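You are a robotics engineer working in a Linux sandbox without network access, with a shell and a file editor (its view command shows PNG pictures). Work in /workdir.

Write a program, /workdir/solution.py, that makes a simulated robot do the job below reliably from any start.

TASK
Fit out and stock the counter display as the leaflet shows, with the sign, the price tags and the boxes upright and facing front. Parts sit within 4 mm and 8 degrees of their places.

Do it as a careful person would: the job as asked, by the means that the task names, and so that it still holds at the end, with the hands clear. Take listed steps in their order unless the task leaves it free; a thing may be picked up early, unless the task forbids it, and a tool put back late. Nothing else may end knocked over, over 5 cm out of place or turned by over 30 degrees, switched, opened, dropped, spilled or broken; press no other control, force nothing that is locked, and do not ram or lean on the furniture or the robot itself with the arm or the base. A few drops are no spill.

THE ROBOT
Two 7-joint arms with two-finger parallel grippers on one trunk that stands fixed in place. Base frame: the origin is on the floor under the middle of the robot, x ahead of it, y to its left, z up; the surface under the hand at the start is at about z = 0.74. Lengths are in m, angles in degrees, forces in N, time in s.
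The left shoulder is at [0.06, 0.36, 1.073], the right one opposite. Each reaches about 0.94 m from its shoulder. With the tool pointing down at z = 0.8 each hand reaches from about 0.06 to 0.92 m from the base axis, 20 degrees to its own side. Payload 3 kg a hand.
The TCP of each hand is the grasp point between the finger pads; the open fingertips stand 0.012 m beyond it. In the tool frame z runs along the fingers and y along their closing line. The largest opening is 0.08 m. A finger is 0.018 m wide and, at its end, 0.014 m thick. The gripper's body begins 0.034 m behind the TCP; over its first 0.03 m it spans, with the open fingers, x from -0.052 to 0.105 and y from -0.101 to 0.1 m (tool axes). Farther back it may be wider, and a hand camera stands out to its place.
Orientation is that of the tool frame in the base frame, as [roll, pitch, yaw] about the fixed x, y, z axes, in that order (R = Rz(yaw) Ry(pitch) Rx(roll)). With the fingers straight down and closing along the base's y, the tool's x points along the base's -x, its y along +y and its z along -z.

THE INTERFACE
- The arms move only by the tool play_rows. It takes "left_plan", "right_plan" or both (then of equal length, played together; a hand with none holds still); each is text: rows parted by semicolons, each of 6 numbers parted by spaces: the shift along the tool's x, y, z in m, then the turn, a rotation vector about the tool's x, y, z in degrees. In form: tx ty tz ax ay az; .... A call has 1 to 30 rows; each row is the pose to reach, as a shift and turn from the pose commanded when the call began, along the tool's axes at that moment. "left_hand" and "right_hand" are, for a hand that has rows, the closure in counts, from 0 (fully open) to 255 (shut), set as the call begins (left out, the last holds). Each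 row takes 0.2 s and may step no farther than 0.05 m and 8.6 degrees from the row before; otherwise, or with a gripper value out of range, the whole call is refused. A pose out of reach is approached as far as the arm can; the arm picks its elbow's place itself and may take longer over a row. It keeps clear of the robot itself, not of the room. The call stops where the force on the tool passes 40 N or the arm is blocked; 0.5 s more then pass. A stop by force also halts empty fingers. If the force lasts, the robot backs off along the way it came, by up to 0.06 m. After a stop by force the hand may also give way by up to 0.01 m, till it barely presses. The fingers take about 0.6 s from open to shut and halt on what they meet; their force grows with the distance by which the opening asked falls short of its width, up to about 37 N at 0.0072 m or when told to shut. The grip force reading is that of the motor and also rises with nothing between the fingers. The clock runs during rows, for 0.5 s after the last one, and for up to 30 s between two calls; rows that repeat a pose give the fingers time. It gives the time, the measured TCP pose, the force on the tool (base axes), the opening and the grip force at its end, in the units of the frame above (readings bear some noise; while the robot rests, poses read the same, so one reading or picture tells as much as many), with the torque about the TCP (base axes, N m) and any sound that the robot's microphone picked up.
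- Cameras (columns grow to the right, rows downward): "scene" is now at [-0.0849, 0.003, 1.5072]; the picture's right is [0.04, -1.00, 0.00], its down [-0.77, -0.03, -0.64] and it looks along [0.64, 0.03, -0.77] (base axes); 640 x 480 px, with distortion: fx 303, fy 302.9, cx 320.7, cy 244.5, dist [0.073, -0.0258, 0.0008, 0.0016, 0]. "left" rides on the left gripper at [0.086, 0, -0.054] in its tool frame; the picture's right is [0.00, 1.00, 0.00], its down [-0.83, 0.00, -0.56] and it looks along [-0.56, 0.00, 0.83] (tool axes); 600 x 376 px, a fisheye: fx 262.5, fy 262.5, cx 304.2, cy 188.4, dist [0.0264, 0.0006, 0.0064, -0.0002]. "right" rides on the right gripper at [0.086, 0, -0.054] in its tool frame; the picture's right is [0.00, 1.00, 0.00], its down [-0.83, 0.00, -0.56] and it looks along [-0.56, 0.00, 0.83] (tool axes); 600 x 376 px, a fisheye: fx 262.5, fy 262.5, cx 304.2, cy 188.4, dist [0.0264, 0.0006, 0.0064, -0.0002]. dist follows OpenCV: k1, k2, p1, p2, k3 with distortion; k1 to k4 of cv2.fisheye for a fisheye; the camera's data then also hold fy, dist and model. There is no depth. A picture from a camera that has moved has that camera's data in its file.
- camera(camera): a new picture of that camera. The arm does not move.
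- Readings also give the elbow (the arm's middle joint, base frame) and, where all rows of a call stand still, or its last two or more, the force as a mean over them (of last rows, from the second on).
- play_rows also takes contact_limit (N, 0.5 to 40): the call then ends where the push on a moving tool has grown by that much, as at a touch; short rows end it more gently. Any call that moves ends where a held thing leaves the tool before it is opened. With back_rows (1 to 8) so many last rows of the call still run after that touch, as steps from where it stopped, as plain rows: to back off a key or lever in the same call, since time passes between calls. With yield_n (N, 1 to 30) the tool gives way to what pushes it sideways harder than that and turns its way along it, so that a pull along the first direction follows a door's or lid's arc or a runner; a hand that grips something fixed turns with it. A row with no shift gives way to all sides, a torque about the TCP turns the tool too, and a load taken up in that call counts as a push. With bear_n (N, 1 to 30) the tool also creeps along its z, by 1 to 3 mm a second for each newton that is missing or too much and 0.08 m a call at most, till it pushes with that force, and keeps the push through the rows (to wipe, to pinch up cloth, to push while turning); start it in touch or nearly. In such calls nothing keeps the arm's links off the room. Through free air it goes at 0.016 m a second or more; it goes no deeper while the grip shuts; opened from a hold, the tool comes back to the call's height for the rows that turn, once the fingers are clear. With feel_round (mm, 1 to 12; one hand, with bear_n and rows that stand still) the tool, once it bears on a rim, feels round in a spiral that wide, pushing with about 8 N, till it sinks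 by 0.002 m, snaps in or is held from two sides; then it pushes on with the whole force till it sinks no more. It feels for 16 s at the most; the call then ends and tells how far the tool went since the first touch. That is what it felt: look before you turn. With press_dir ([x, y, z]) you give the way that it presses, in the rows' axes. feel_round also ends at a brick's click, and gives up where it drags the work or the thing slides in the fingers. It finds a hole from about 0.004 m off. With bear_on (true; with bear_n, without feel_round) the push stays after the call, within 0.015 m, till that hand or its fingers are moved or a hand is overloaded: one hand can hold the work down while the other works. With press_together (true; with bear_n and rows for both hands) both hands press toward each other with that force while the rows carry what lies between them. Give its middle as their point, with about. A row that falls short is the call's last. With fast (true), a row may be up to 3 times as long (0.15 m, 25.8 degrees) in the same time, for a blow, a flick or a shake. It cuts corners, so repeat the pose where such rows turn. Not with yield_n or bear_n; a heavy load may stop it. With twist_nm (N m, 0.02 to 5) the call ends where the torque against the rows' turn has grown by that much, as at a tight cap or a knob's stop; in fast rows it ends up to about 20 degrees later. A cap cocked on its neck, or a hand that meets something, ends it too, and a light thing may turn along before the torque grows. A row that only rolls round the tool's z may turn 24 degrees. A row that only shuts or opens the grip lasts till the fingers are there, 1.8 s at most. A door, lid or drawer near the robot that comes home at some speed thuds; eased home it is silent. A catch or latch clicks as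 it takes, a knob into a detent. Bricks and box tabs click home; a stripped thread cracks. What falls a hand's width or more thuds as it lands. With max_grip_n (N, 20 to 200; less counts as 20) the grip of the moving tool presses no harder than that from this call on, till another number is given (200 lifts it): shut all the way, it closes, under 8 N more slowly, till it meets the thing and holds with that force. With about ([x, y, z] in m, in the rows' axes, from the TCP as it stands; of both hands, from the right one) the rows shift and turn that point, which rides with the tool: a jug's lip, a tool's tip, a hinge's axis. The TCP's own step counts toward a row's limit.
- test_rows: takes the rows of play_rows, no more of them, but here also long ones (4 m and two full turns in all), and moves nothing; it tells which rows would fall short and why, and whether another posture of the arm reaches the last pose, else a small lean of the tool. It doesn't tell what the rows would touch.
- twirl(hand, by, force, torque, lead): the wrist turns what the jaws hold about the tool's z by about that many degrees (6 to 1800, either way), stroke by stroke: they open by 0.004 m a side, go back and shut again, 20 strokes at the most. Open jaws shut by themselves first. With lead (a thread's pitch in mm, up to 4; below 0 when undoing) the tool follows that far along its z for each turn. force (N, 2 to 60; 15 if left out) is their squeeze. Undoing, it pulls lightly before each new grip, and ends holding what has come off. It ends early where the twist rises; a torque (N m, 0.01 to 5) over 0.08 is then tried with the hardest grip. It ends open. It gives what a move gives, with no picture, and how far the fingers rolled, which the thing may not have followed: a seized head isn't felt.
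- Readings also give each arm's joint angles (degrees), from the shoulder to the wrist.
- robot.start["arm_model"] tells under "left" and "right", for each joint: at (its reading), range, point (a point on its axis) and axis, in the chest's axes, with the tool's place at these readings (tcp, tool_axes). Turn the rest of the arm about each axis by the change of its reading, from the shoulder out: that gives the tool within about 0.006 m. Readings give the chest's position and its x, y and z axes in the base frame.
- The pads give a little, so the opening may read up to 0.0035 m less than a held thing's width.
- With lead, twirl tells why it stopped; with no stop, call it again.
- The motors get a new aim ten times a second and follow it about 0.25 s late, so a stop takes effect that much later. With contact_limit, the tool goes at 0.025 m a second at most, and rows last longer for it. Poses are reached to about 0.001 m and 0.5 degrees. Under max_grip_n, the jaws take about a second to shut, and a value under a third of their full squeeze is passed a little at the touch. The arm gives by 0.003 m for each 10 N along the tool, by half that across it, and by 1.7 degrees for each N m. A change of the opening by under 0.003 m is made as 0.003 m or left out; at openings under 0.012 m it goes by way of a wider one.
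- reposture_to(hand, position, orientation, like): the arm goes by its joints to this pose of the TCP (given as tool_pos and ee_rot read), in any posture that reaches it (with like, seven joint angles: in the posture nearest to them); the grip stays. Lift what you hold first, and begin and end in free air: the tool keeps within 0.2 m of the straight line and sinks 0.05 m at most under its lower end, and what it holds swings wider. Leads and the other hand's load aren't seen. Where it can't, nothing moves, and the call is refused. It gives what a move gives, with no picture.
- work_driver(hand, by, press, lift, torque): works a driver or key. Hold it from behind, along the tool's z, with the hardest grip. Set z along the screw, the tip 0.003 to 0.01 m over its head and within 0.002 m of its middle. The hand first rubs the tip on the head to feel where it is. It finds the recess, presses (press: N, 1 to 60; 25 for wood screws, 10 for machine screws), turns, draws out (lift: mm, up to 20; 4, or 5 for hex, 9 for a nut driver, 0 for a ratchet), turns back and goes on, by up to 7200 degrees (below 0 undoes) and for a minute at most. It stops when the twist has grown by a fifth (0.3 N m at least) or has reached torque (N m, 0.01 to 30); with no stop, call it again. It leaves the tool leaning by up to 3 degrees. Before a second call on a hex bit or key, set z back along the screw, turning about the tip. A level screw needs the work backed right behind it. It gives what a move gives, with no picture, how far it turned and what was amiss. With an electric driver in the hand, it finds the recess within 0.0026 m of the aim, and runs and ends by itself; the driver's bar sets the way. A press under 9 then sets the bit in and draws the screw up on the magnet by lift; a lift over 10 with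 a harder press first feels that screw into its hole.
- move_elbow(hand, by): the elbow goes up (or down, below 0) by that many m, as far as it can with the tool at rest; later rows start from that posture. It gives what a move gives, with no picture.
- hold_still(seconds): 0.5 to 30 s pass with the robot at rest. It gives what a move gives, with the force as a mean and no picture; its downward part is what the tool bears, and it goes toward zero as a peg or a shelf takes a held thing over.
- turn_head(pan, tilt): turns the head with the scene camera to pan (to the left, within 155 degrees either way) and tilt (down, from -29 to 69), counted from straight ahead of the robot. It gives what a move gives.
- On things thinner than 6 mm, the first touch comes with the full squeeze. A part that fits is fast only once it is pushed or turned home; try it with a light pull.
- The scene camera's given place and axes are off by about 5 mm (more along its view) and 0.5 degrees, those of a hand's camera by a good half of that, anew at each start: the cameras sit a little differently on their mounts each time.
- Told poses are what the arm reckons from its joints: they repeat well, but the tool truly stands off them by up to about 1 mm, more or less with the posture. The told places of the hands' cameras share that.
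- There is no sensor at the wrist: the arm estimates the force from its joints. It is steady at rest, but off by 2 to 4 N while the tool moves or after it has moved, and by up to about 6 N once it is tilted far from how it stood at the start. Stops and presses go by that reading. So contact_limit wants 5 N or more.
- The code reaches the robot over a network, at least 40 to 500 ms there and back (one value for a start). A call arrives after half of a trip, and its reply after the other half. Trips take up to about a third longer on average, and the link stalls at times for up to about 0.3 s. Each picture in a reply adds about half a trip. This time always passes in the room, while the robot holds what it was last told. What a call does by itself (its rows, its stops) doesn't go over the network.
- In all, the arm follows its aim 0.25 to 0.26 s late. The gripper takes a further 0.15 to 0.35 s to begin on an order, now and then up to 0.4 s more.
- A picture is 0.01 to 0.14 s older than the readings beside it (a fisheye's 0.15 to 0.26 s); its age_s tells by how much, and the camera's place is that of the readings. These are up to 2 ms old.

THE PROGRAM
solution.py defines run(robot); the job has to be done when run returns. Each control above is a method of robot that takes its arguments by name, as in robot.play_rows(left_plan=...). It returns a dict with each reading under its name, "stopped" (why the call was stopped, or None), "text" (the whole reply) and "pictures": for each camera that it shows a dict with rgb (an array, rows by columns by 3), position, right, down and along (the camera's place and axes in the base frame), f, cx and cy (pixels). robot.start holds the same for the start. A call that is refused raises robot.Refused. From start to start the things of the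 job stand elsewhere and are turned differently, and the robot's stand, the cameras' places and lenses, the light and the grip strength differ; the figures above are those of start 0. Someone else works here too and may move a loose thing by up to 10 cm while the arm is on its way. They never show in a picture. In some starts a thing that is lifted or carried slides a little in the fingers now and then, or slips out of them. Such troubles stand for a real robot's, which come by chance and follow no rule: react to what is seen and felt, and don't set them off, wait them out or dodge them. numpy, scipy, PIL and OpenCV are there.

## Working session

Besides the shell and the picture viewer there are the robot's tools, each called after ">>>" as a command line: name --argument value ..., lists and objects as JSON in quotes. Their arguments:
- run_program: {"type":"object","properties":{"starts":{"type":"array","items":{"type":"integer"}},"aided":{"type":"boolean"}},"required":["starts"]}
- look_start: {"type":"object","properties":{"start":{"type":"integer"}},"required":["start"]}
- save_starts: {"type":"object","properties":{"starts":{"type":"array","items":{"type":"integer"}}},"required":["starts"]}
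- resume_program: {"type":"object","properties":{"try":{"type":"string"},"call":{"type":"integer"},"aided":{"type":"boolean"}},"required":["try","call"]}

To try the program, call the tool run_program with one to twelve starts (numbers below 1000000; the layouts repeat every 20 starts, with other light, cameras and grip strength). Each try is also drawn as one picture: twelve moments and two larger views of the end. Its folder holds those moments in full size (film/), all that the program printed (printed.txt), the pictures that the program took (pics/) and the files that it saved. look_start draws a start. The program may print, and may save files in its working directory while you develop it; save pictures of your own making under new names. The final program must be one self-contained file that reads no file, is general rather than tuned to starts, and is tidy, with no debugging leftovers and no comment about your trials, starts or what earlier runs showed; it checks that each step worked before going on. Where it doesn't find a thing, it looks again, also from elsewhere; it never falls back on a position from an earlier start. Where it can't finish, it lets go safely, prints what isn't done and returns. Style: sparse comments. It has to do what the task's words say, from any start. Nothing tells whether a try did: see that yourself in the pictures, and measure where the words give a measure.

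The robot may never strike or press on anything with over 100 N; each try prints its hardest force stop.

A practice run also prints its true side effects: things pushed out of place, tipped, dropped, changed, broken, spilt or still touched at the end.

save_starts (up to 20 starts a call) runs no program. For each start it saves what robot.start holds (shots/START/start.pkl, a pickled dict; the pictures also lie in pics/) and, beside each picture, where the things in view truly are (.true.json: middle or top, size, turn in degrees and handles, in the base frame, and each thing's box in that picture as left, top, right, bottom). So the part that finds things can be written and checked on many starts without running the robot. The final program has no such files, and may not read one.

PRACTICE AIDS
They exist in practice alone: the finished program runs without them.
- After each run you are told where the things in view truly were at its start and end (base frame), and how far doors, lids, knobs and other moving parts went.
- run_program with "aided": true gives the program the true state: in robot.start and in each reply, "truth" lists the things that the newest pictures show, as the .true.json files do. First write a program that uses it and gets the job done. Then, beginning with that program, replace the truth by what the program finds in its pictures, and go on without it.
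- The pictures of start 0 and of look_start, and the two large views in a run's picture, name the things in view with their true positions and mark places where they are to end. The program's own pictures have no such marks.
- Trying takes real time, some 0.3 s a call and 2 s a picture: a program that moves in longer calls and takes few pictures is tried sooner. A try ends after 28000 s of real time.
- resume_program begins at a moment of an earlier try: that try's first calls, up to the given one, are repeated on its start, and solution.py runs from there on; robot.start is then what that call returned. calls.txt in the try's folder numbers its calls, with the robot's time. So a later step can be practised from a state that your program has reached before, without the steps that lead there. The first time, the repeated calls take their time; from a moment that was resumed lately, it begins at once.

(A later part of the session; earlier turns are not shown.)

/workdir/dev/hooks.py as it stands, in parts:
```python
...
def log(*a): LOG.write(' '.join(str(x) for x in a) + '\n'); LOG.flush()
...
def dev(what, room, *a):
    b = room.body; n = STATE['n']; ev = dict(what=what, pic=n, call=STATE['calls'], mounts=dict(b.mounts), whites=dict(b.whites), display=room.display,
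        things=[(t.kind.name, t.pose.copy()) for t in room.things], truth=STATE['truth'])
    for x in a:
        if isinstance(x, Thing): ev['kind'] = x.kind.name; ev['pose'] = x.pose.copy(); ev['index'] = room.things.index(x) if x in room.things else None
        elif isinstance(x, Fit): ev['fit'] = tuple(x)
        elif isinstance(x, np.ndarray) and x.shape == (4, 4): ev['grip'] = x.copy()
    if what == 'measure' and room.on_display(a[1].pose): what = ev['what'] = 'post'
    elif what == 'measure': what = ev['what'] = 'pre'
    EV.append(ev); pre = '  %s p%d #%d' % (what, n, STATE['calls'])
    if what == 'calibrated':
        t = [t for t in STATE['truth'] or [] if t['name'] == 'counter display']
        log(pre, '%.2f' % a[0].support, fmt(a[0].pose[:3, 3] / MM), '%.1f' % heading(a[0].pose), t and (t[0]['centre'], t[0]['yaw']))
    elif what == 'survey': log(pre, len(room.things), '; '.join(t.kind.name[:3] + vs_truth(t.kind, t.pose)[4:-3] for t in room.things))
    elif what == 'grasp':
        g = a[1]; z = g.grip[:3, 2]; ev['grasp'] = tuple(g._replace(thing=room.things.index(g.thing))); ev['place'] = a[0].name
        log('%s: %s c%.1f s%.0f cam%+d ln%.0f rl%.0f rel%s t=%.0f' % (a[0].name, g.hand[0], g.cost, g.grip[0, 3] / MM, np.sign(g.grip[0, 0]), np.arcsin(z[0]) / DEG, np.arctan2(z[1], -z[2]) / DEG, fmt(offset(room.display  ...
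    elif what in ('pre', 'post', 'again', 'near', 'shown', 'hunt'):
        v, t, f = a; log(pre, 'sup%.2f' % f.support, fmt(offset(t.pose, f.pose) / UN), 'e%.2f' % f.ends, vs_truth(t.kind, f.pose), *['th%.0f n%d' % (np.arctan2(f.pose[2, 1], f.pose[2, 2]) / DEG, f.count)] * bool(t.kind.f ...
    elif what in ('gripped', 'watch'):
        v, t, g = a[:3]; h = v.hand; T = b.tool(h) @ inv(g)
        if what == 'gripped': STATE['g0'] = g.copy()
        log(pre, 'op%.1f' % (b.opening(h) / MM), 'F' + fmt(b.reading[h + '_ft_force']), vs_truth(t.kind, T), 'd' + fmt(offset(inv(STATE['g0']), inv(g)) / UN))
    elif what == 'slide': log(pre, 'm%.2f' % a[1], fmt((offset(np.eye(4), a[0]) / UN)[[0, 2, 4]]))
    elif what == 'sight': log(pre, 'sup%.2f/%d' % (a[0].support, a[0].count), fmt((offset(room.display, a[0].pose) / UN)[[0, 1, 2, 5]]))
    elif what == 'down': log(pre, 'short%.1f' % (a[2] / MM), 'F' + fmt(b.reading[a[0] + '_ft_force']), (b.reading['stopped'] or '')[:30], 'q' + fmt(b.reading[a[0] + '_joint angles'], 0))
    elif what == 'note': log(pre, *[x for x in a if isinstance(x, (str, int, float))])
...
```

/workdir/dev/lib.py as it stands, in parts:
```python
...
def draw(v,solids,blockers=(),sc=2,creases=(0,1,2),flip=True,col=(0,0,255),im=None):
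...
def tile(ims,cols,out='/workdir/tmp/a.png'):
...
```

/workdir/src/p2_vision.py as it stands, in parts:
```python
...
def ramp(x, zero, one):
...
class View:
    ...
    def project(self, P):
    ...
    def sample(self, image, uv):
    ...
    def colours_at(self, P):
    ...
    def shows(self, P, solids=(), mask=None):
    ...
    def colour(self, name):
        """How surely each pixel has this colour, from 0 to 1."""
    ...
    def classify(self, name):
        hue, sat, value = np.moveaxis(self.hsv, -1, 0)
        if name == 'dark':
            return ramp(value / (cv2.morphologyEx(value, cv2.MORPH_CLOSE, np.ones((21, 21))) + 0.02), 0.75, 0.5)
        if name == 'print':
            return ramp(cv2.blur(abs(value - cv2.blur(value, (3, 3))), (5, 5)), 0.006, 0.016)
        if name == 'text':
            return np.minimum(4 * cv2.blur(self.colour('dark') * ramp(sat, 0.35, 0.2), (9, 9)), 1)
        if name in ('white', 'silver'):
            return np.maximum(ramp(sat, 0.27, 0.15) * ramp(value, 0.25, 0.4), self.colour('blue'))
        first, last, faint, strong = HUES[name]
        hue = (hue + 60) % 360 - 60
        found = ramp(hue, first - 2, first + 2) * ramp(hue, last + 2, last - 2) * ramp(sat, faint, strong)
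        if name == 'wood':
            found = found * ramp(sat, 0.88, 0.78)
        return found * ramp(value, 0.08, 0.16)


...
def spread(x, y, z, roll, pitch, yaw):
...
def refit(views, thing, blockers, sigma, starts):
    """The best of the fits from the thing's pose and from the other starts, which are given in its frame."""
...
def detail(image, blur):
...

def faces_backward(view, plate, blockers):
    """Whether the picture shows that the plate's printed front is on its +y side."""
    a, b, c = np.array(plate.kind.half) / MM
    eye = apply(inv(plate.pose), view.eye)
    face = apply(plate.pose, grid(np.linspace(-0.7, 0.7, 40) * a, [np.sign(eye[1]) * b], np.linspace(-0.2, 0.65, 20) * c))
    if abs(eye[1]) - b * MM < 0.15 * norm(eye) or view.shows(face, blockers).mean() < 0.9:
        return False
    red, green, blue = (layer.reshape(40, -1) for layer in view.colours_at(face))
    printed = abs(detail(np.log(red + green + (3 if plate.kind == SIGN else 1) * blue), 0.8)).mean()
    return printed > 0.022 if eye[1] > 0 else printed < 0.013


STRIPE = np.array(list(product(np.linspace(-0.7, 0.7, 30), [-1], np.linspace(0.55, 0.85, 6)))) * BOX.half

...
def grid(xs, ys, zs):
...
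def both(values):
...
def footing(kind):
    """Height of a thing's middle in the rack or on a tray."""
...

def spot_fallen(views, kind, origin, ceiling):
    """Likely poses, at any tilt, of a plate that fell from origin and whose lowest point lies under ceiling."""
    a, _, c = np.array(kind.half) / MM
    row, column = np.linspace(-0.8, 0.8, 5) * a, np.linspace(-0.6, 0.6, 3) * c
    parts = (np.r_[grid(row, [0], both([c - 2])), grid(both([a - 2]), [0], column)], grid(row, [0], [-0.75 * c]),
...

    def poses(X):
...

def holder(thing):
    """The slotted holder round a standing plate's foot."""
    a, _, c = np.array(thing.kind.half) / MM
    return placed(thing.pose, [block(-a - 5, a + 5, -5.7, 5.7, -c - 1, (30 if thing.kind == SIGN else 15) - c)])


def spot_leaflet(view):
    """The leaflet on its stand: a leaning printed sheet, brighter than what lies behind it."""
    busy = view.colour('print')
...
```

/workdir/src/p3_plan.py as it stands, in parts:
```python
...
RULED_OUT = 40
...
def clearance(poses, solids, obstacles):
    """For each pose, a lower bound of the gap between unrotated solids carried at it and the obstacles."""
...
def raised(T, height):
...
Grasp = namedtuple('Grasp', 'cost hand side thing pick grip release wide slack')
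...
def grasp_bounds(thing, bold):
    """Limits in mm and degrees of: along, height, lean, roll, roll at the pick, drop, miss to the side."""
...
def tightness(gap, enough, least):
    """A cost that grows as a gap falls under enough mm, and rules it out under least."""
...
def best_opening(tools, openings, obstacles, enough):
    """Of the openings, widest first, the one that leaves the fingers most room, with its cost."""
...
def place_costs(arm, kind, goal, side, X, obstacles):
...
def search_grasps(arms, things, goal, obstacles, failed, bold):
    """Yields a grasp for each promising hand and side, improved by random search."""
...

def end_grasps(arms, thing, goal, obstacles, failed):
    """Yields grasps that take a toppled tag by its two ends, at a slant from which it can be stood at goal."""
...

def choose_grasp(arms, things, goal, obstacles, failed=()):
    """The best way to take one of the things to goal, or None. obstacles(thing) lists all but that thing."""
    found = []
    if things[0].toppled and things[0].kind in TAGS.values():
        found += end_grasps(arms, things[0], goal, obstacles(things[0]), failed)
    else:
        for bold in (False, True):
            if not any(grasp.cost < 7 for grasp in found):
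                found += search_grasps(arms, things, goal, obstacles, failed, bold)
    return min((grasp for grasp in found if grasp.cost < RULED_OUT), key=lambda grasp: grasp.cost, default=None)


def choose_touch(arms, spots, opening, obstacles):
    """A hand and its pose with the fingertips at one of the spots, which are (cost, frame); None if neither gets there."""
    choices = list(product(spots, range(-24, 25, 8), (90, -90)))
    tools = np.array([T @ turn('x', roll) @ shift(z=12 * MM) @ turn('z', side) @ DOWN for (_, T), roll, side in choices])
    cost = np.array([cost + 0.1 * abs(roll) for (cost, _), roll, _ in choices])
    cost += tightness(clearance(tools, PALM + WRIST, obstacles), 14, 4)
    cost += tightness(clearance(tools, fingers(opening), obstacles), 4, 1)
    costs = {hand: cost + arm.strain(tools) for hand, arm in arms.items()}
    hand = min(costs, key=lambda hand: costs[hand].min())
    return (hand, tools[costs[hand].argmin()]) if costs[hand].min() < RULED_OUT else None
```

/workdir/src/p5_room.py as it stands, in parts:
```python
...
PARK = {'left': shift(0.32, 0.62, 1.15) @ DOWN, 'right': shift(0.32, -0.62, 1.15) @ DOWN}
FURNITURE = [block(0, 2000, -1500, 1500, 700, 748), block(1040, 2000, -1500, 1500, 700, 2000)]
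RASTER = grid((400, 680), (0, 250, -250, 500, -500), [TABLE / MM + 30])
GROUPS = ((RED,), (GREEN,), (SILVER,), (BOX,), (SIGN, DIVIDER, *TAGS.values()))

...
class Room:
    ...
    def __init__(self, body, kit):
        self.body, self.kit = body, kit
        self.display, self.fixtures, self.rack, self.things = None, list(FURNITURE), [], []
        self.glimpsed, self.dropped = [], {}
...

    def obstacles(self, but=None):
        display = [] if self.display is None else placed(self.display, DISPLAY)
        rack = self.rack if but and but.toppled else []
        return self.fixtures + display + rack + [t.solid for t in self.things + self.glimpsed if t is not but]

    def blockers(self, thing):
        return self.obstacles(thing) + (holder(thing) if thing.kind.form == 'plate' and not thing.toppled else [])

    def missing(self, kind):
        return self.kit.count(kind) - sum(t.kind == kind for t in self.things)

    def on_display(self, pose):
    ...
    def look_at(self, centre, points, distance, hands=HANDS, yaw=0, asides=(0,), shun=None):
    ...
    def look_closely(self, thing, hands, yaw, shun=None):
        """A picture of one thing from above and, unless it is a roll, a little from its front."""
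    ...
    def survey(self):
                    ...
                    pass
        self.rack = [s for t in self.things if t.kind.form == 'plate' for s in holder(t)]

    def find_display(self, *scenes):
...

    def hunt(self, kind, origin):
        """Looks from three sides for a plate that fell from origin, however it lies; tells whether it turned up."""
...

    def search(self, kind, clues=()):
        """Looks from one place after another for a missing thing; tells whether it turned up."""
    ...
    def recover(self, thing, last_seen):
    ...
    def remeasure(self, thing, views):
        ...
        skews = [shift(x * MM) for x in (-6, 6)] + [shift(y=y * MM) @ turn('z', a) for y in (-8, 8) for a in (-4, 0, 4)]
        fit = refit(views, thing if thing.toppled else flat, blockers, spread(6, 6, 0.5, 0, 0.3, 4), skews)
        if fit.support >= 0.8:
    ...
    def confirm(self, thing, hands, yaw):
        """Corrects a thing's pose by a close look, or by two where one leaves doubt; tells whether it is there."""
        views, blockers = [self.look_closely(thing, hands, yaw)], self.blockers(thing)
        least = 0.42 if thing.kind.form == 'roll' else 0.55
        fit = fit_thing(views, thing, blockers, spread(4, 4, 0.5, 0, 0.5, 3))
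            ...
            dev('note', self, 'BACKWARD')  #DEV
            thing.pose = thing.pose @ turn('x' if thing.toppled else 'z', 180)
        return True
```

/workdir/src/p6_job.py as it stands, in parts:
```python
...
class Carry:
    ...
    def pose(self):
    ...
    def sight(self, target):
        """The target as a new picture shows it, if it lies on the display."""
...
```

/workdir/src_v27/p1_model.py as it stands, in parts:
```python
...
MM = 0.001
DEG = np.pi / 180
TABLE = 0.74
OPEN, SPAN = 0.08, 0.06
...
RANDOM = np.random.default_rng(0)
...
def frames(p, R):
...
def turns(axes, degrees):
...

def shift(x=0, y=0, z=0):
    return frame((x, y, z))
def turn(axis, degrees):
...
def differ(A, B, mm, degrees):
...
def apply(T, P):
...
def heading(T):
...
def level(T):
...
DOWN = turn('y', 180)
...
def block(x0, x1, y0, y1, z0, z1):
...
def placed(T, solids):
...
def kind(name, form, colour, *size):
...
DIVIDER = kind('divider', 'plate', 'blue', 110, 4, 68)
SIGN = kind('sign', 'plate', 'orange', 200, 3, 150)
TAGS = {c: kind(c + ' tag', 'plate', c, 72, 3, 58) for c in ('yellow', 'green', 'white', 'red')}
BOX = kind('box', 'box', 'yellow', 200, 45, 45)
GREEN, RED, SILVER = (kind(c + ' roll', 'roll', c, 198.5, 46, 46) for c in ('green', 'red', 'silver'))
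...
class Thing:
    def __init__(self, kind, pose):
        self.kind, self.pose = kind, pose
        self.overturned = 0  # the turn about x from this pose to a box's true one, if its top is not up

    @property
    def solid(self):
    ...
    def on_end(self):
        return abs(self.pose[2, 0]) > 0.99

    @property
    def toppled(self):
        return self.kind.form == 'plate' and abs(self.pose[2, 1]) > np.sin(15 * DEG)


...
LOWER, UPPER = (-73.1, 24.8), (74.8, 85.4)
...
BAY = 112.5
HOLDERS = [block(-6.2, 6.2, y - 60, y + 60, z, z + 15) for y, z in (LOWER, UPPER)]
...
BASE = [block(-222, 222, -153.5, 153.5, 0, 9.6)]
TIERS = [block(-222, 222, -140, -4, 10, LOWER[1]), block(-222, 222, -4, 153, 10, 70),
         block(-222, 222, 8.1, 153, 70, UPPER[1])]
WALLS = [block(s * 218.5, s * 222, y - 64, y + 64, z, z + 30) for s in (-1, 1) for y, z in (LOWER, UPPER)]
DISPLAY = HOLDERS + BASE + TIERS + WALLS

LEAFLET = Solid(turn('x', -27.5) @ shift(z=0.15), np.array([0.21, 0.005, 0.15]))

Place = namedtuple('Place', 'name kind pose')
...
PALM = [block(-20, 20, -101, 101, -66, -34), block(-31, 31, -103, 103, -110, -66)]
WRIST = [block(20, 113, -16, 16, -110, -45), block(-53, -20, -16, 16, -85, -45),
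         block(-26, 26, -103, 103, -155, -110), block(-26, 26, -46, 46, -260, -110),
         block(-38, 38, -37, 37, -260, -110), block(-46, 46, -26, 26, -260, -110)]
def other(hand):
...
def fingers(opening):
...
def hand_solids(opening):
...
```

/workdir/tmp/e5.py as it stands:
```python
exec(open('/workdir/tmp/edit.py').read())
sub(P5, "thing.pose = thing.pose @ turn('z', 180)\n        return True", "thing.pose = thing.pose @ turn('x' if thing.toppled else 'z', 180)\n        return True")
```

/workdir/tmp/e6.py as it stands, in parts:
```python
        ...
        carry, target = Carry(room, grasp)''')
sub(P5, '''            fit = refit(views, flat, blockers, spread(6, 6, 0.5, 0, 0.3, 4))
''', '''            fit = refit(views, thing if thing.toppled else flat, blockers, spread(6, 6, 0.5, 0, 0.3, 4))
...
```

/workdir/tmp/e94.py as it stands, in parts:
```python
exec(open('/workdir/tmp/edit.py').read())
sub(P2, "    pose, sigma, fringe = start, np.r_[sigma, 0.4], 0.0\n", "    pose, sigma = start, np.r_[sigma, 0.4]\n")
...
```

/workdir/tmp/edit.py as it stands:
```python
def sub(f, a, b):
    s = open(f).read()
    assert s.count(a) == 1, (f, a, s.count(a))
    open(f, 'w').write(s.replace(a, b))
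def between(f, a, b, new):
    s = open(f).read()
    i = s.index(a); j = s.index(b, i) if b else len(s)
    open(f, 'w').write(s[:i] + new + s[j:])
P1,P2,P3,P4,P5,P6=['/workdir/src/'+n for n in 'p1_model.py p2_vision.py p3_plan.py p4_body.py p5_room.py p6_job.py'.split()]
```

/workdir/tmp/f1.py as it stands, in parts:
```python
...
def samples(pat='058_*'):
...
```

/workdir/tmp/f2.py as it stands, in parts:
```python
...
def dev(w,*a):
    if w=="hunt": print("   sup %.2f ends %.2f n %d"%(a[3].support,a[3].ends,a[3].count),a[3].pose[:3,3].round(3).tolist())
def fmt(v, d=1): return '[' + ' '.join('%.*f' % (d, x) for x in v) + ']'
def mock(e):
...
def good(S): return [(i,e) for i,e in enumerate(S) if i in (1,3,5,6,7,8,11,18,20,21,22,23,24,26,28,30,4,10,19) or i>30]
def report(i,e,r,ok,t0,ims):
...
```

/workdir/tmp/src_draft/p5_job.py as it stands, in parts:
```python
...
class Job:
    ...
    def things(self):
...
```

View /workdir/tmp/a.png

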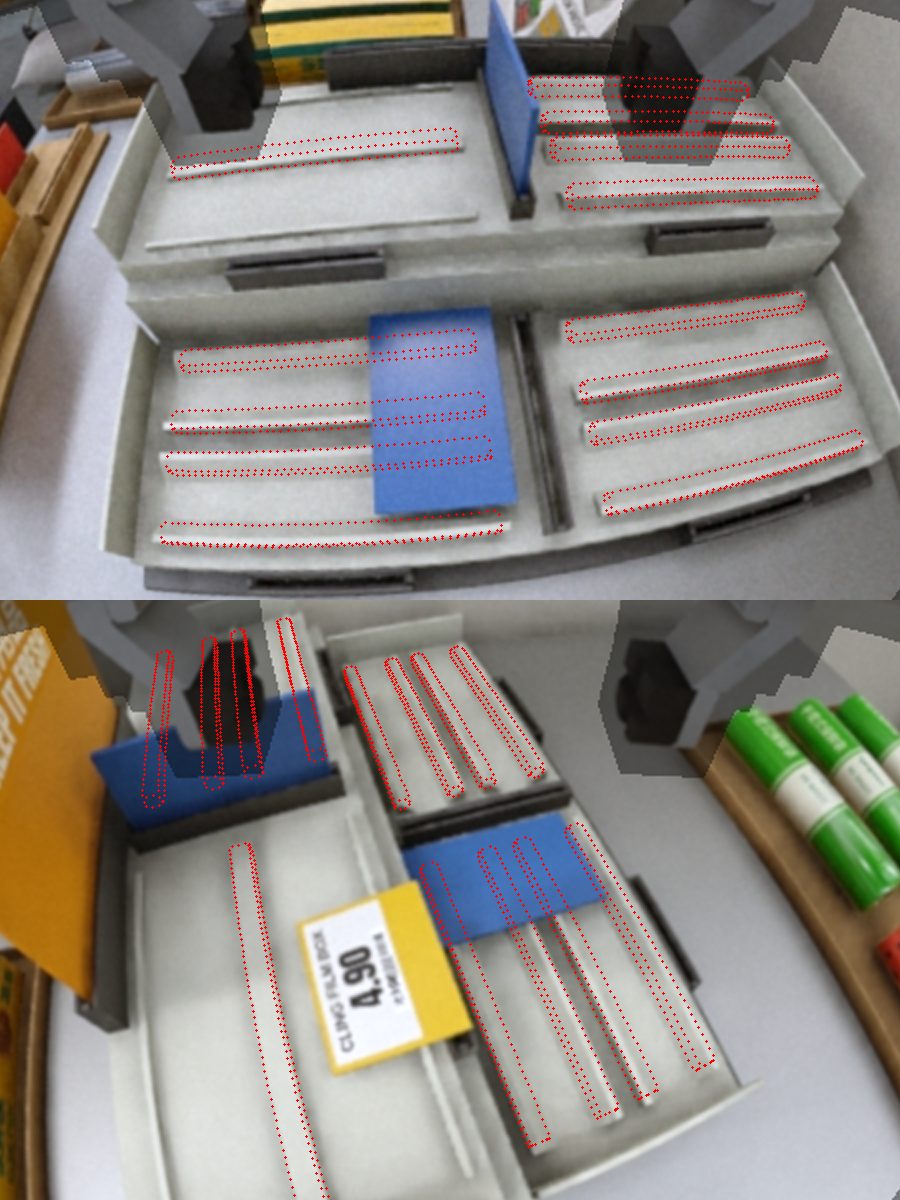

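```bash
cd /workdir && cat > tmp/e95.py <<'EOF'
exec(open('/workdir/tmp/edit.py').read())
# ---- model
sub(P1, """        self.overturned = 0  # the turn about x from this pose to a box's true one, if its top is not up
""", """        self.overturned = 0  # the turn about x from this pose to a box's true one, if its top is not up
        self.fallen = False  # whether it is a plate that is not in a slot
""")
sub(P1, """        return abs(self.pose[2, 0]) > 0.99

    @property
    def toppled(self):
        return self.kind.form == 'plate' and abs(self.pose[2, 1]) > np.sin(15 * DEG)
""", """        return self.kind == BOX and abs(self.pose[2, 0]) > 0.99
""")
sub(P1, """DISPLAY = HOLDERS + BASE + TIERS + WALLS
""", """DISPLAY = HOLDERS + BASE + TIERS + WALLS
RAILS = [block(x - 89, x + 89, y + d - 5, y + d + 5, z, z + 9)
         for x, (y, z) in ((-BAY, LOWER), (BAY, LOWER), (BAY, UPPER)) for d in (-51, -12, 12, 51)]
""")
sub(P1, """def shift(x=0, y=0, z=0):""", """def jolts(count, sigma):
    d = RANDOM.normal(size=(count, 6)) * sigma
    return frames(d[:, :3], Rotation.from_rotvec(d[:, 3:]).as_matrix())


def shift(x=0, y=0, z=0):""")
# ---- vision
sub(P2, """        if name == 'text':
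""", """        if name == 'edge':
            slopes = [cv2.Sobel(self.rgb, -1, *order) / (self.rgb + 0.1) for order in ((1, 0), (0, 1))]
            return cv2.GaussianBlur(ramp(np.hypot(*slopes).max(2), 0.1, 0.4), (0, 0), 1.5)
        if name == 'text':
""")
between(P2, "def faces_backward(", "STRIPE = ", '''def print_seen(view, plate, blockers, low, high):
    """How busy the plate's near face is between two heights, in shares of its top's; None if that is out of sight."""
    a, b, c = np.array(plate.kind.half) / MM
    eye = apply(inv(plate.pose), view.eye)
    face = apply(plate.pose, grid(np.linspace(-0.7, 0.7, 40) * a, [np.sign(eye[1]) * b], np.linspace(low, high, 20) * c))
    if abs(eye[1]) - b * MM < 0.15 * norm(eye) or view.shows(face, blockers).mean() < 0.9:
        return None
    red, green, blue = (layer.reshape(40, -1) for layer in view.colours_at(face))
    return abs(detail(np.log(red + green + (3 if plate.kind == SIGN else 1) * blue), 0.8)).mean()


def faces_backward(view, plate, blockers):
    """Whether the picture shows that the plate's printed front is on its +y side."""
    printed = print_seen(view, plate, blockers, -0.2, 0.65)
    return printed is not None and (printed > 0.022 if apply(inv(plate.pose), view.eye)[1] > 0 else printed < 0.013)


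def righted(views, plate, blockers):
    """Of the poses that fill the same space, the one with the print on the upper half of the front, if that is seen."""
    poses = [plate.pose @ turn('x', roll) @ turn('z', yaw) for roll in (0, 180) for yaw in (0, 180)]
    printed = [max([print_seen(view, Thing(plate.kind, pose), blockers, 0.1, 0.75) or 0
                    for view in views if apply(inv(pose), view.eye)[1] < 0], default=0) for pose in poses]
    dev('print', None, printed)  #DEV
    return poses[np.argmax(printed)] if max(printed) > 0.022 else plate.pose


''')
between(P2, "def spot_fallen(", "def holder(", '''def spot_fallen(views, kind, origin, known):
    """Likely poses, turned any way, of a plate that fell from origin; known are the others of its kind."""
    a, _, c = np.array(kind.half) / MM
    row, column = np.linspace(-0.8, 0.8, 5) * a, np.linspace(-0.6, 0.6, 3) * c
    parts = (np.r_[grid(row, [0], both([c - 1.5])), grid(both([a - 1.5]), [0], column)], grid(row, [0], [-0.7 * c]),
             grid(row / 3, [0], [0.3 * c]), grid(row, [0], both([c + 6])), grid(both([a + 6]), [0], column))
    masks = [np.where(view.usable, cv2.dilate(view.colour(kind.colour), np.ones((2, 2))), 0.3) for view in views]

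    def score(view, own, T):
        uv = [view.project(P @ T[:, :3, :3].transpose(0, 2, 1) + T[:, None, :3, 3]) for P in parts]
        rim, foot, middle, over, beside = (view.sample(own, p).mean(1) for p in uv)
        text = view.sample(view.colour('text'), uv[2]).mean(1)
        front = (((view.eye - T[:, :3, 3]) * T[:, :3, 1]).sum(1) < 0) & (kind in TAGS.values())
        inside = np.prod(0.1 + np.array([rim, foot, np.where(front, text, middle * (1 - text))]), 0)
        if kind.colour != 'white':
            return inside * np.sqrt((1.1 - over) * (1.1 - beside))
        return inside * view.sample(view.colour('edge'), uv[0]).mean(1) ** 2 * (1.1 - view.sample(view.colour('edge'), uv[1]).mean(1))

    T = level(origin) @ jolts(300000, spread(60, 60, 0, 0, 0, 0))
    T[::3, :3, :3] = jolts(100000, spread(0, 0, 0, 180, 180, 180))[:, :3, :3]
    T[:, :3, :3] = T[:, :3, :3] @ turns('xyz', RANDOM.normal(size=(len(T), 3)) * [120, 8, 12])
    T[:, 2, 3] = TABLE + abs(T[:, 2, :3]) @ kind.half + RANDOM.uniform(0, 0.35, len(T)) ** 2
    likely = np.prod([0.02 + view.sample(cv2.blur(np.maximum(own, view.colour('text')), (31, 31)), view.project(T[:, :3, 3]))
                      for view, own in zip(views, masks)], 0)
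    T = T[np.argsort(-likely * RANDOM.uniform(0.3, 1, len(T)))[:60000]]
    for size in (1, 0.7, 0.5, 0.3, 0.2):
        for thing in known:
            T = T[norm(T[:, :3, 3] - thing.pose[:3, 3], axis=1) > 0.02]
        T = T[np.argsort(-np.prod([score(view, own, T) for view, own in zip(views, masks)], 0))]
        distinct = np.unique(np.round(np.c_[T[:, :2, 3] / 0.025, abs(T[:, :3, 1]) * 2]), axis=0, return_index=True)[1]
        best = T[np.sort(distinct)[:int(120 * size)]]
        T = np.r_[best, np.repeat(best, 100, 0) @ jolts(100 * len(best), size * spread(6, 6, 6, 9, 7, 7))]
    return best[:10]


''')
# ---- room
between(P5, "    def obstacles(self, but=None):", "    def missing(", '''    def obstacles(self, but=None):
        """All but this thing; round a fallen plate also the bare table, the rack and the rails."""
        solids = self.fixtures + [t.solid for t in self.things + self.glimpsed if t is not but]
        if but and but.fallen:
            return [BARE_TABLE, *solids, *self.rack, *placed(self.display, DISPLAY + RAILS)]
        return [LADEN_TABLE, *solids, *([] if self.display is None else placed(self.display, DISPLAY))]

    def blockers(self, thing):
        return self.obstacles(thing) + (holder(thing) if thing.kind.form == 'plate' and not thing.fallen else [])

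''')
sub(P5, """FURNITURE = [block(0, 2000, -1500, 1500, 700, 748), block(1040, 2000, -1500, 1500, 700, 2000)]
""", """BARE_TABLE, LADEN_TABLE = (block(0, 2000, -1500, 1500, 700, TABLE / MM + trays) for trays in (0, 8))
ROOM_WALL = block(1040, 2000, -1500, 1500, 700, 2000)
""")
sub(P5, "None, list(FURNITURE), [], []", "None, [ROOM_WALL], [], []")
between(P5, "    def hunt(", "    def search(", '''    def circle(self, centre):
        """Pictures of a spot from three sides."""
        points, first = centre + grid((-60, 0, 60), (-60, 0, 60), [20]), RANDOM.uniform(-20, 20)
        return [self.look_at(centre, points, 0.24, yaw=first + yaw) for yaw in (0, 100, -100)]

    def hunt(self, kind, origin):
        """Looks for a plate that fell from origin, however it lies; tells whether it turned up."""
        centre = np.r_[origin[:2, 3], TABLE + (0.065 if self.on_display(origin) else 0.015)]
        views, thing = self.circle(centre), Thing(kind, origin)
        thing.fallen = True
        known, blockers = [t for t in self.things if t.kind == kind], self.blockers(thing)
        starts = [shift(z=z * MM) for z in (-16, -8, 8)]
        fits = [refit(views, Thing(kind, pose), blockers, LOOSE, starts) for pose in spot_fallen(views, kind, origin, known)]
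        fit = max(fits, key=lambda fit: fit.support + 0.3 * fit.ends + 0.1 * ramp(fit.count, 0, 200))
        dev('hunt', self, views[0], thing, fit)  #DEV
        if fit.support < 0.7 or fit.ends < 0.55 or fit.count < 60 or any(not differ(t.pose, fit.pose, 15, 180) for t in known):
            return False
        thing.pose = righted(views, Thing(kind, fit.pose @ turn('x', 180 * (fit.pose[2, 2] < 0))), blockers)
        upright = shift(*thing.pose[:2, 3], footing(kind)) @ turn('z', heading(thing.pose))
        in_rack = any(not differ(upright, slot.pose @ turn('z', yaw), 30, 5) for slot in self.rack for yaw in (0, 180))
        self.things.append(Thing(kind, upright) if in_rack and not differ(upright, thing.pose, 4, 6) else thing)
        return True

''')
sub(P5, "        fit = refit(views, thing if thing.toppled else flat, blockers,", "        fit = refit(views, flat, blockers,")
sub(P5, """        views, blockers = [self.look_closely(thing, hands, yaw)], self.blockers(thing)
""", """        if thing.fallen:
            return self.confirm_fallen(thing)
        views, blockers = [self.look_closely(thing, hands, yaw)], self.blockers(thing)
""")
sub(P5, """            thing.pose = thing.pose @ turn('x' if thing.toppled else 'z', 180)
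        return True
""", """            thing.pose = thing.pose @ turn('z', 180)
        return True

    def confirm_fallen(self, thing):
        fit = refit(self.circle(thing.pose[:3, 3]), thing, self.blockers(thing), LOOSE, jolts(6, LOOSE))
        dev('again', self, None, thing, fit)  #DEV
        if fit.support > 0.7 and fit.ends > 0.55:
            thing.pose = fit.pose
        else:
            self.recover(thing, thing.pose)
        return thing in self.things
""")
sub(P5, """GROUPS = ((RED,)""", """LOOSE = spread(5, 5, 5, 8, 5, 5)
GROUPS = ((RED,)""")
sub(P5, """        self.rack = [s for t in self.things if t.kind.form == 'plate' for s in holder(t)]
""", """        self.rack = [s for t in self.things if t.kind.form == 'plate' for s in holder(t) + board(t)]
""")
sub(P2, """def spot_leaflet(""", '''def board(thing):
    """The piece of the rack's board under a standing plate."""
    a, _, c = np.array(thing.kind.half) / MM
    return placed(thing.pose, [block(-a - 20, a + 20, -20, 40, -c - 10, -c) if thing.kind in TAGS.values()
                               else block(-a - 10, a + 10, -30, 15, -c - 10, -c)])


def spot_leaflet(''')
EOF
python3 tmp/e95.py; grep -n toppled src/*.py dev/hooks.py | cut -c1-120; sed -i 's/(t.toppled or what/(t.fallen or what/' dev/hooks.py
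cat > tmp/f3.py <<'EOF'
import sys; sys.argv=['x']
exec(open('/workdir/tmp/f2.py').read())
S=samples(); ims=[]
for i,k in ((8,0),(10,1)):
    e=S[i]; v=e['views'][k]; first=[x for x in evs(e['run']) if x['what']=='grasp'][0]
    R=[s for n,p in first['things'] if KINDS[n].form=='plate' for s in board(Thing(KINDS[n],p))]
    ims.append(draw(v,R,[],sc=1.5))
tile(ims,1)
EOF
python3 tmp/f3.py
```

```text
src/p3_plan.py:226:    """Yields grasps that take a toppled tag by its two ends, at a slant from which it can be stood a
src/p3_plan.py:248:    if things[0].toppled and things[0].kind in TAGS.values():
dev/hooks.py:58:        v, t, f = a; log(pre, 'sup%.2f' % f.support, fmt(offset(t.pose, f.pose) / UN), 'e%.2f' % f.ends,
```

View /workdir/tmp/a.png

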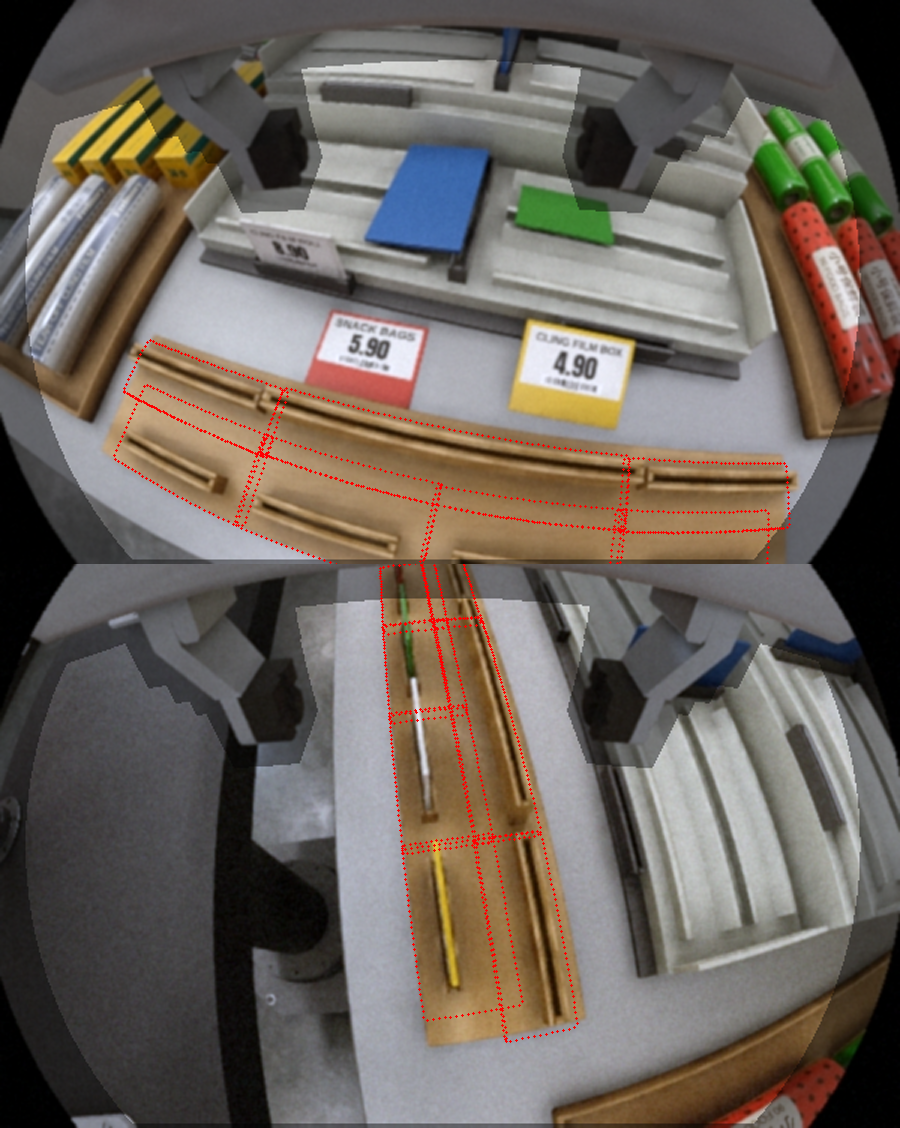

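```bash
cd /workdir && cat > tmp/e96.py <<'EOF'
exec(open('/workdir/tmp/edit.py').read())
between(P2, "def holder(", "def spot_leaflet(", '''def holder(thing):
    """The slotted holder round a standing plate's foot, and the board under it."""
    a, _, c = np.array(thing.kind.half) / MM
    return placed(thing.pose, [block(-a - 5, a + 5, -5.7, 5.7, -c - 1, (30 if thing.kind == SIGN else 15) - c),
                               block(-a - 15, a + 15, -22, 22, -c - 10, -c - 0.5)])


''')
sub(P5, "for s in holder(t) + board(t)]", "for s in holder(t)]")
between(P3, "def end_grasps(", "def choose_touch(", '''def choose_grasp(arms, things, goal, obstacles, failed=()):
    """The best way to take one of the things to goal, or None. obstacles(thing) lists all but that thing."""
    found = []
    for bold in (False, True):
        if not any(grasp.cost < 7 for grasp in found):
            found += search_grasps(arms, things, goal, obstacles, failed, bold)
    return cheapest(found)


def cheapest(grasps):
    return min((grasp for grasp in grasps if grasp.cost < RULED_OUT), key=lambda grasp: grasp.cost, default=None)


def pinch_costs(plate, across, X, obstacles):
    """Pinches across one axis of a plate. X: a spot on it, the slant, how far beyond the TCP the spot is, the skew."""
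    base = (turn('z', 90), np.eye(4), turn('x', 90))[across]
    a, b, c = abs(base[:3, :3].T) @ plate.kind.half
    grips = frames(X[:, :2] @ [[a, 0, 0], [0, 0, c]], turns('y', X[:, 2]))
    grips[:, :3, 3] -= grips[:, :3, 2] * X[:, 3:4] * MM
    tools = plate.pose @ base @ grips @ frames(0, turns('x', X[:, 4]))
    pad = apply(shift(z=3.5 * MM), grid(np.linspace(-8, 8, 9), [0], np.linspace(-8, 8, 17)))
    touch = (abs(pad @ grips[:, :3, :3].transpose(0, 2, 1) + grips[:, None, :3, 3]) < [a, 1, c]).all(2).mean(1)
    touch /= min(min(a, c) / (8 * MM), 1)
    cost = 8 * ramp(touch, 0.9, 0.25) + RULED_OUT * (touch < 0.25) + 4 * ramp(X[:, 3], 4, 11) + (X[:, 4] / 12) ** 2
    cost += 2 * (1 + tools[:, 2, 2]) + RULED_OUT * (tools[:, 2, 2] > -0.3) + 2 * (across != 1) + norm(X[:, :2], axis=1)
    wides = np.minimum(2 * b + np.array([30, 16] if across == 1 else [16, 8]) * MM, OPEN)
    tight, wide = best_opening(tools, wides, obstacles, 3)
    cost += tight + tightness(clearance(tools, fingers(2 * b + 3 * MM), obstacles), 1, -2)
    cost += tightness(clearance(tools, PALM + WRIST, obstacles + [plate.solid]), 10, 3)
    return cost, base @ grips, tools, wide


def choose_pinch(arms, plate, obstacles, failed=()):
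    """The best way to lift a fallen plate, by its faces or by two edges, or None."""
    found, obstacles = [], [s for s in obstacles if clearance(plate.pose[None], [plate.solid._replace(pose=np.eye(4))], [s]) < 0.1]
    for across in np.flatnonzero(2 * np.array(plate.kind.half) < OPEN - 5 * MM):
        high = np.array([1, 1, 180, 11, 30 if across == 1 else 12])
        low = -high * [1, 1, 1, 0, 1]
        X = RANDOM.uniform(low, high, (3000, 5))
        for size in (0.1, 0.05, 0.03):
            X = X[np.argsort(pinch_costs(plate, across, X, obstacles)[0])[:60]]
            X = np.r_[X, (np.repeat(X, 15, 0) + RANDOM.normal(size=(15 * len(X), 5)) * size * high).clip(low, high)]
        cost, grips, tools, wide = pinch_costs(plate, across, X, obstacles)
        order = np.argsort(cost)[:150]
        for (hand, arm), side in product(arms.items(), (0, 180)):
            picks = tools[order] @ turn('z', side)
            total = cost[order] + np.maximum(arm.strain(picks), arm.strain(raised(picks, 40 * MM)))
            total += tightness(clearance(picks, WRIST, obstacles + [plate.solid]), 10, 3) + 3 * failed.count((hand, across))
            k = order[total.argmin()]
            pick, grip = inv(plate.pose) @ tools[k] @ turn('z', side), grips[k] @ turn('z', side)
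            found.append(Grasp(total.min(), hand, across, plate, pick, grip, None, wide[k], wide[k]))
    return cheapest(found)


def meeting_poses(hand):
    """Poses in which a hand holds something out to the other one."""
    s = 1 if hand == 'left' else -1
    angles = np.array(list(product(range(0, 360, 15), (-30, 0, 30), range(0, 81, 20)))) * [1, 1, -s]
    return frames((0.45, s * 0.11, 1.12), turns('zyx', angles)) @ DOWN


def choose_relay(arms, giver, grip, plate, goals, obstacles):
    """The other hand's grasp on a plate that giver holds, to take it to one of the goals; and the giver's pose for that."""
    taker, kind, poses, found = other(giver), plate.kind, meeting_poses(giver), []
    strain = arms[giver].strain(poses) + tightness(clearance(poses, hand_solids(OPEN), obstacles), 40, 15)
    poses, strain = poses[strain < RULED_OUT], strain[strain < RULED_OUT]
    width, wide = 2 * abs(grip[:3, 1]) @ kind.half, 2 * kind.half[1] + 20 * MM
    for goal, side, roll in product(goals, (0, 180), (0, 180) if kind == DIVIDER else (0,)):
        held = turn('x', roll) @ grip
        holding = placed(held, hand_solids(width) + fingers(min(width + 16 * MM, OPEN)))
        X = RANDOM.uniform(*grasp_bounds(plate, False).T, (600, 7))
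        cost, grips, _, slack = place_costs(arms[taker], kind, goal, side, X, obstacles)
        gap = np.min([clearance(grips @ shift(z=-back * MM), hand_solids(wide), holding) for back in (0, 30)], 0)
        cost += tightness(gap, 18, 6)
        for k in np.argsort(cost)[:3]:
            tools = poses @ inv(held) @ grips[k]
            wrists = ((poses - tools) @ [0, 0, -0.207, 1])[:, 1] * np.sign(poses[0, 1, 3])
            total = cost[k] + strain + arms[taker].strain(tools) + tightness(wrists, 330, 200)
            total += tightness(clearance(tools, hand_solids(wide), obstacles), 40, 15)
            j = total.argmin()
            pick = inv(poses[j]) @ tools[j]
            found.append((Grasp(total[j], taker, side, plate, pick, grips[k], goal, wide, slack[k]), poses[j]))
    grasp, pose = min(found, key=lambda f: f[0].cost)
    return (grasp, pose) if grasp.cost < RULED_OUT else (None, None)


''')
EOF
python3 tmp/e96.py; cat > tmp/f4.py <<'EOF'
import sys; args=sys.argv[1:]; sys.argv=['x']
exec(open('/workdir/tmp/f2.py').read())
def dev(w,*a):
    if w=="hunt": print("   sup %.2f ends %.2f n %d"%(a[3].support,a[3].ends,a[3].count),end=' ')
    if w=='print': print(fmt(a[1],3),end=' ')
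S=samples(); ims=[]; out={}
for i,e in good(S):
    if args and str(i) not in args: continue
    r=mock(e); first=[x for x in evs(e['run']) if x['what']=='grasp'][0]
    r.rack=[s for n,p in first['things'] if KINDS[n].form=='plate' for s in holder(Thing(KINDS[n],p))]
    t0=time.time(); ok=r.hunt(KINDS[e['kind']],e['pose']); report(i,e,r,ok,t0,ims)
    if ok: out[i]=(r.things[-1].pose,r.things[-1].fallen,[tuple(s) for s in r.rack])
tile(ims,6)
if not args: pickle.dump(out,open('/workdir/tmp/f4.pkl','wb'))
EOF
python3 tmp/f4.py
```

```text
   sup 0.81 ends 0.98 n 191 [0.004 0.000 0.000 0.000] 1 divider True [188.1 -272.6 72.0] tilt 148 0 yaw 80.0 -88 4.4s
   sup 0.57 ends 0.25 n 80 3 white tag False [0.0] tilt 180 False yaw -97.0 False 4.2s
   sup 0.89 ends 0.72 n 251 [0.005 0.004 0.000 0.000] 4 divider True [0.2 0.3 1.2] tilt 0 0 yaw -5.0 -5 4.7s
   sup 1.00 ends 1.00 n 297 [0.000 0.004 0.004 0.000] 5 divider True [0.5 -0.3 2.1] tilt 95 83 yaw -4.0 -4 4.2s
   sup 0.96 ends 0.90 n 237 [0.065 0.000 0.000 0.026] 6 yellow tag True [0.6 1.0 1.3] tilt 64 62 yaw -95.0 -95 4.0s
   sup 1.00 ends 1.00 n 211 [0.000 0.004 0.004 0.000] 7 green tag True [0.5 0.1 0.5] tilt 77 75 yaw -95.0 -94 3.7s
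   sup 0.99 ends 0.98 n 202 [0.071 0.000 0.000 0.041] 8 red tag True [0.6 -0.3 1.9] tilt 90 88 yaw -92.0 -91 3.7s
   sup 0.75 ends 0.85 n 112 [0.003 0.072 0.000 0.000] 10 yellow tag True [-0.3 -0.6 0.0] tilt 0 0 yaw -90.0 -92 4.0s
   sup 0.79 ends 0.88 n 170 [0.079 0.000 0.000 0.047] 11 green tag True [-0.6 -0.7 2.6] tilt 90 88 yaw -93.0 -93 3.8s
   sup 0.97 ends 0.96 n 186 [0.000 0.024 0.059 0.000] 18 yellow tag True [0.2 0.4 2.1] tilt 90 90 yaw -90.0 -90 3.8s
   sup 0.65 ends 0.07 n 136 19 white tag False [0.0] tilt 0 False yaw -92.0 False 3.7s
   sup 0.96 ends 1.00 n 344 [0.005 0.005 0.006 0.006] 20 divider True [0.3 0.8 1.5] tilt 0 0 yaw -150.0 30 4.2s
   sup 0.99 ends 0.98 n 241 [0.002 0.000 0.000 0.006] 21 white tag True [0.5 0.5 1.1] tilt 105 76 yaw -91.0 -91 4.1s
   sup 0.91 ends 0.98 n 218 [0.046 0.000 0.000 0.023] 22 red tag True [0.3 0.2 1.3] tilt 0 0 yaw -92.0 -92 3.5s
   sup 0.99 ends 0.99 n 264 [0.000 0.007 0.006 0.000] 23 divider True [-0.1 -0.1 0.4] tilt 90 89 yaw -88.0 -88 3.8s
   sup 0.92 ends 0.85 n 240 [0.000 0.026 0.071 0.000] 24 yellow tag True [-0.0 0.1 -0.5] tilt 98 97 yaw 2.0 2 3.9s
   sup 1.00 ends 1.00 n 412 [0.000 0.002 0.002 0.000] 26 divider True [-0.0 -1.0 2.4] tilt 95 85 yaw -99.0 -98 4.0s
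   sup 0.87 ends 0.76 n 178 [0.082 0.000 0.000 0.027] 28 yellow tag True [1.8 -1.4 0.3] tilt 57 56 yaw -8.0 -8 3.6s
   sup 0.99 ends 0.99 n 171 [0.097 0.005 0.000 0.000] 30 red tag True [1.3 -1.6 -0.6] tilt 14 13 yaw -8.0 -8 3.7s
```

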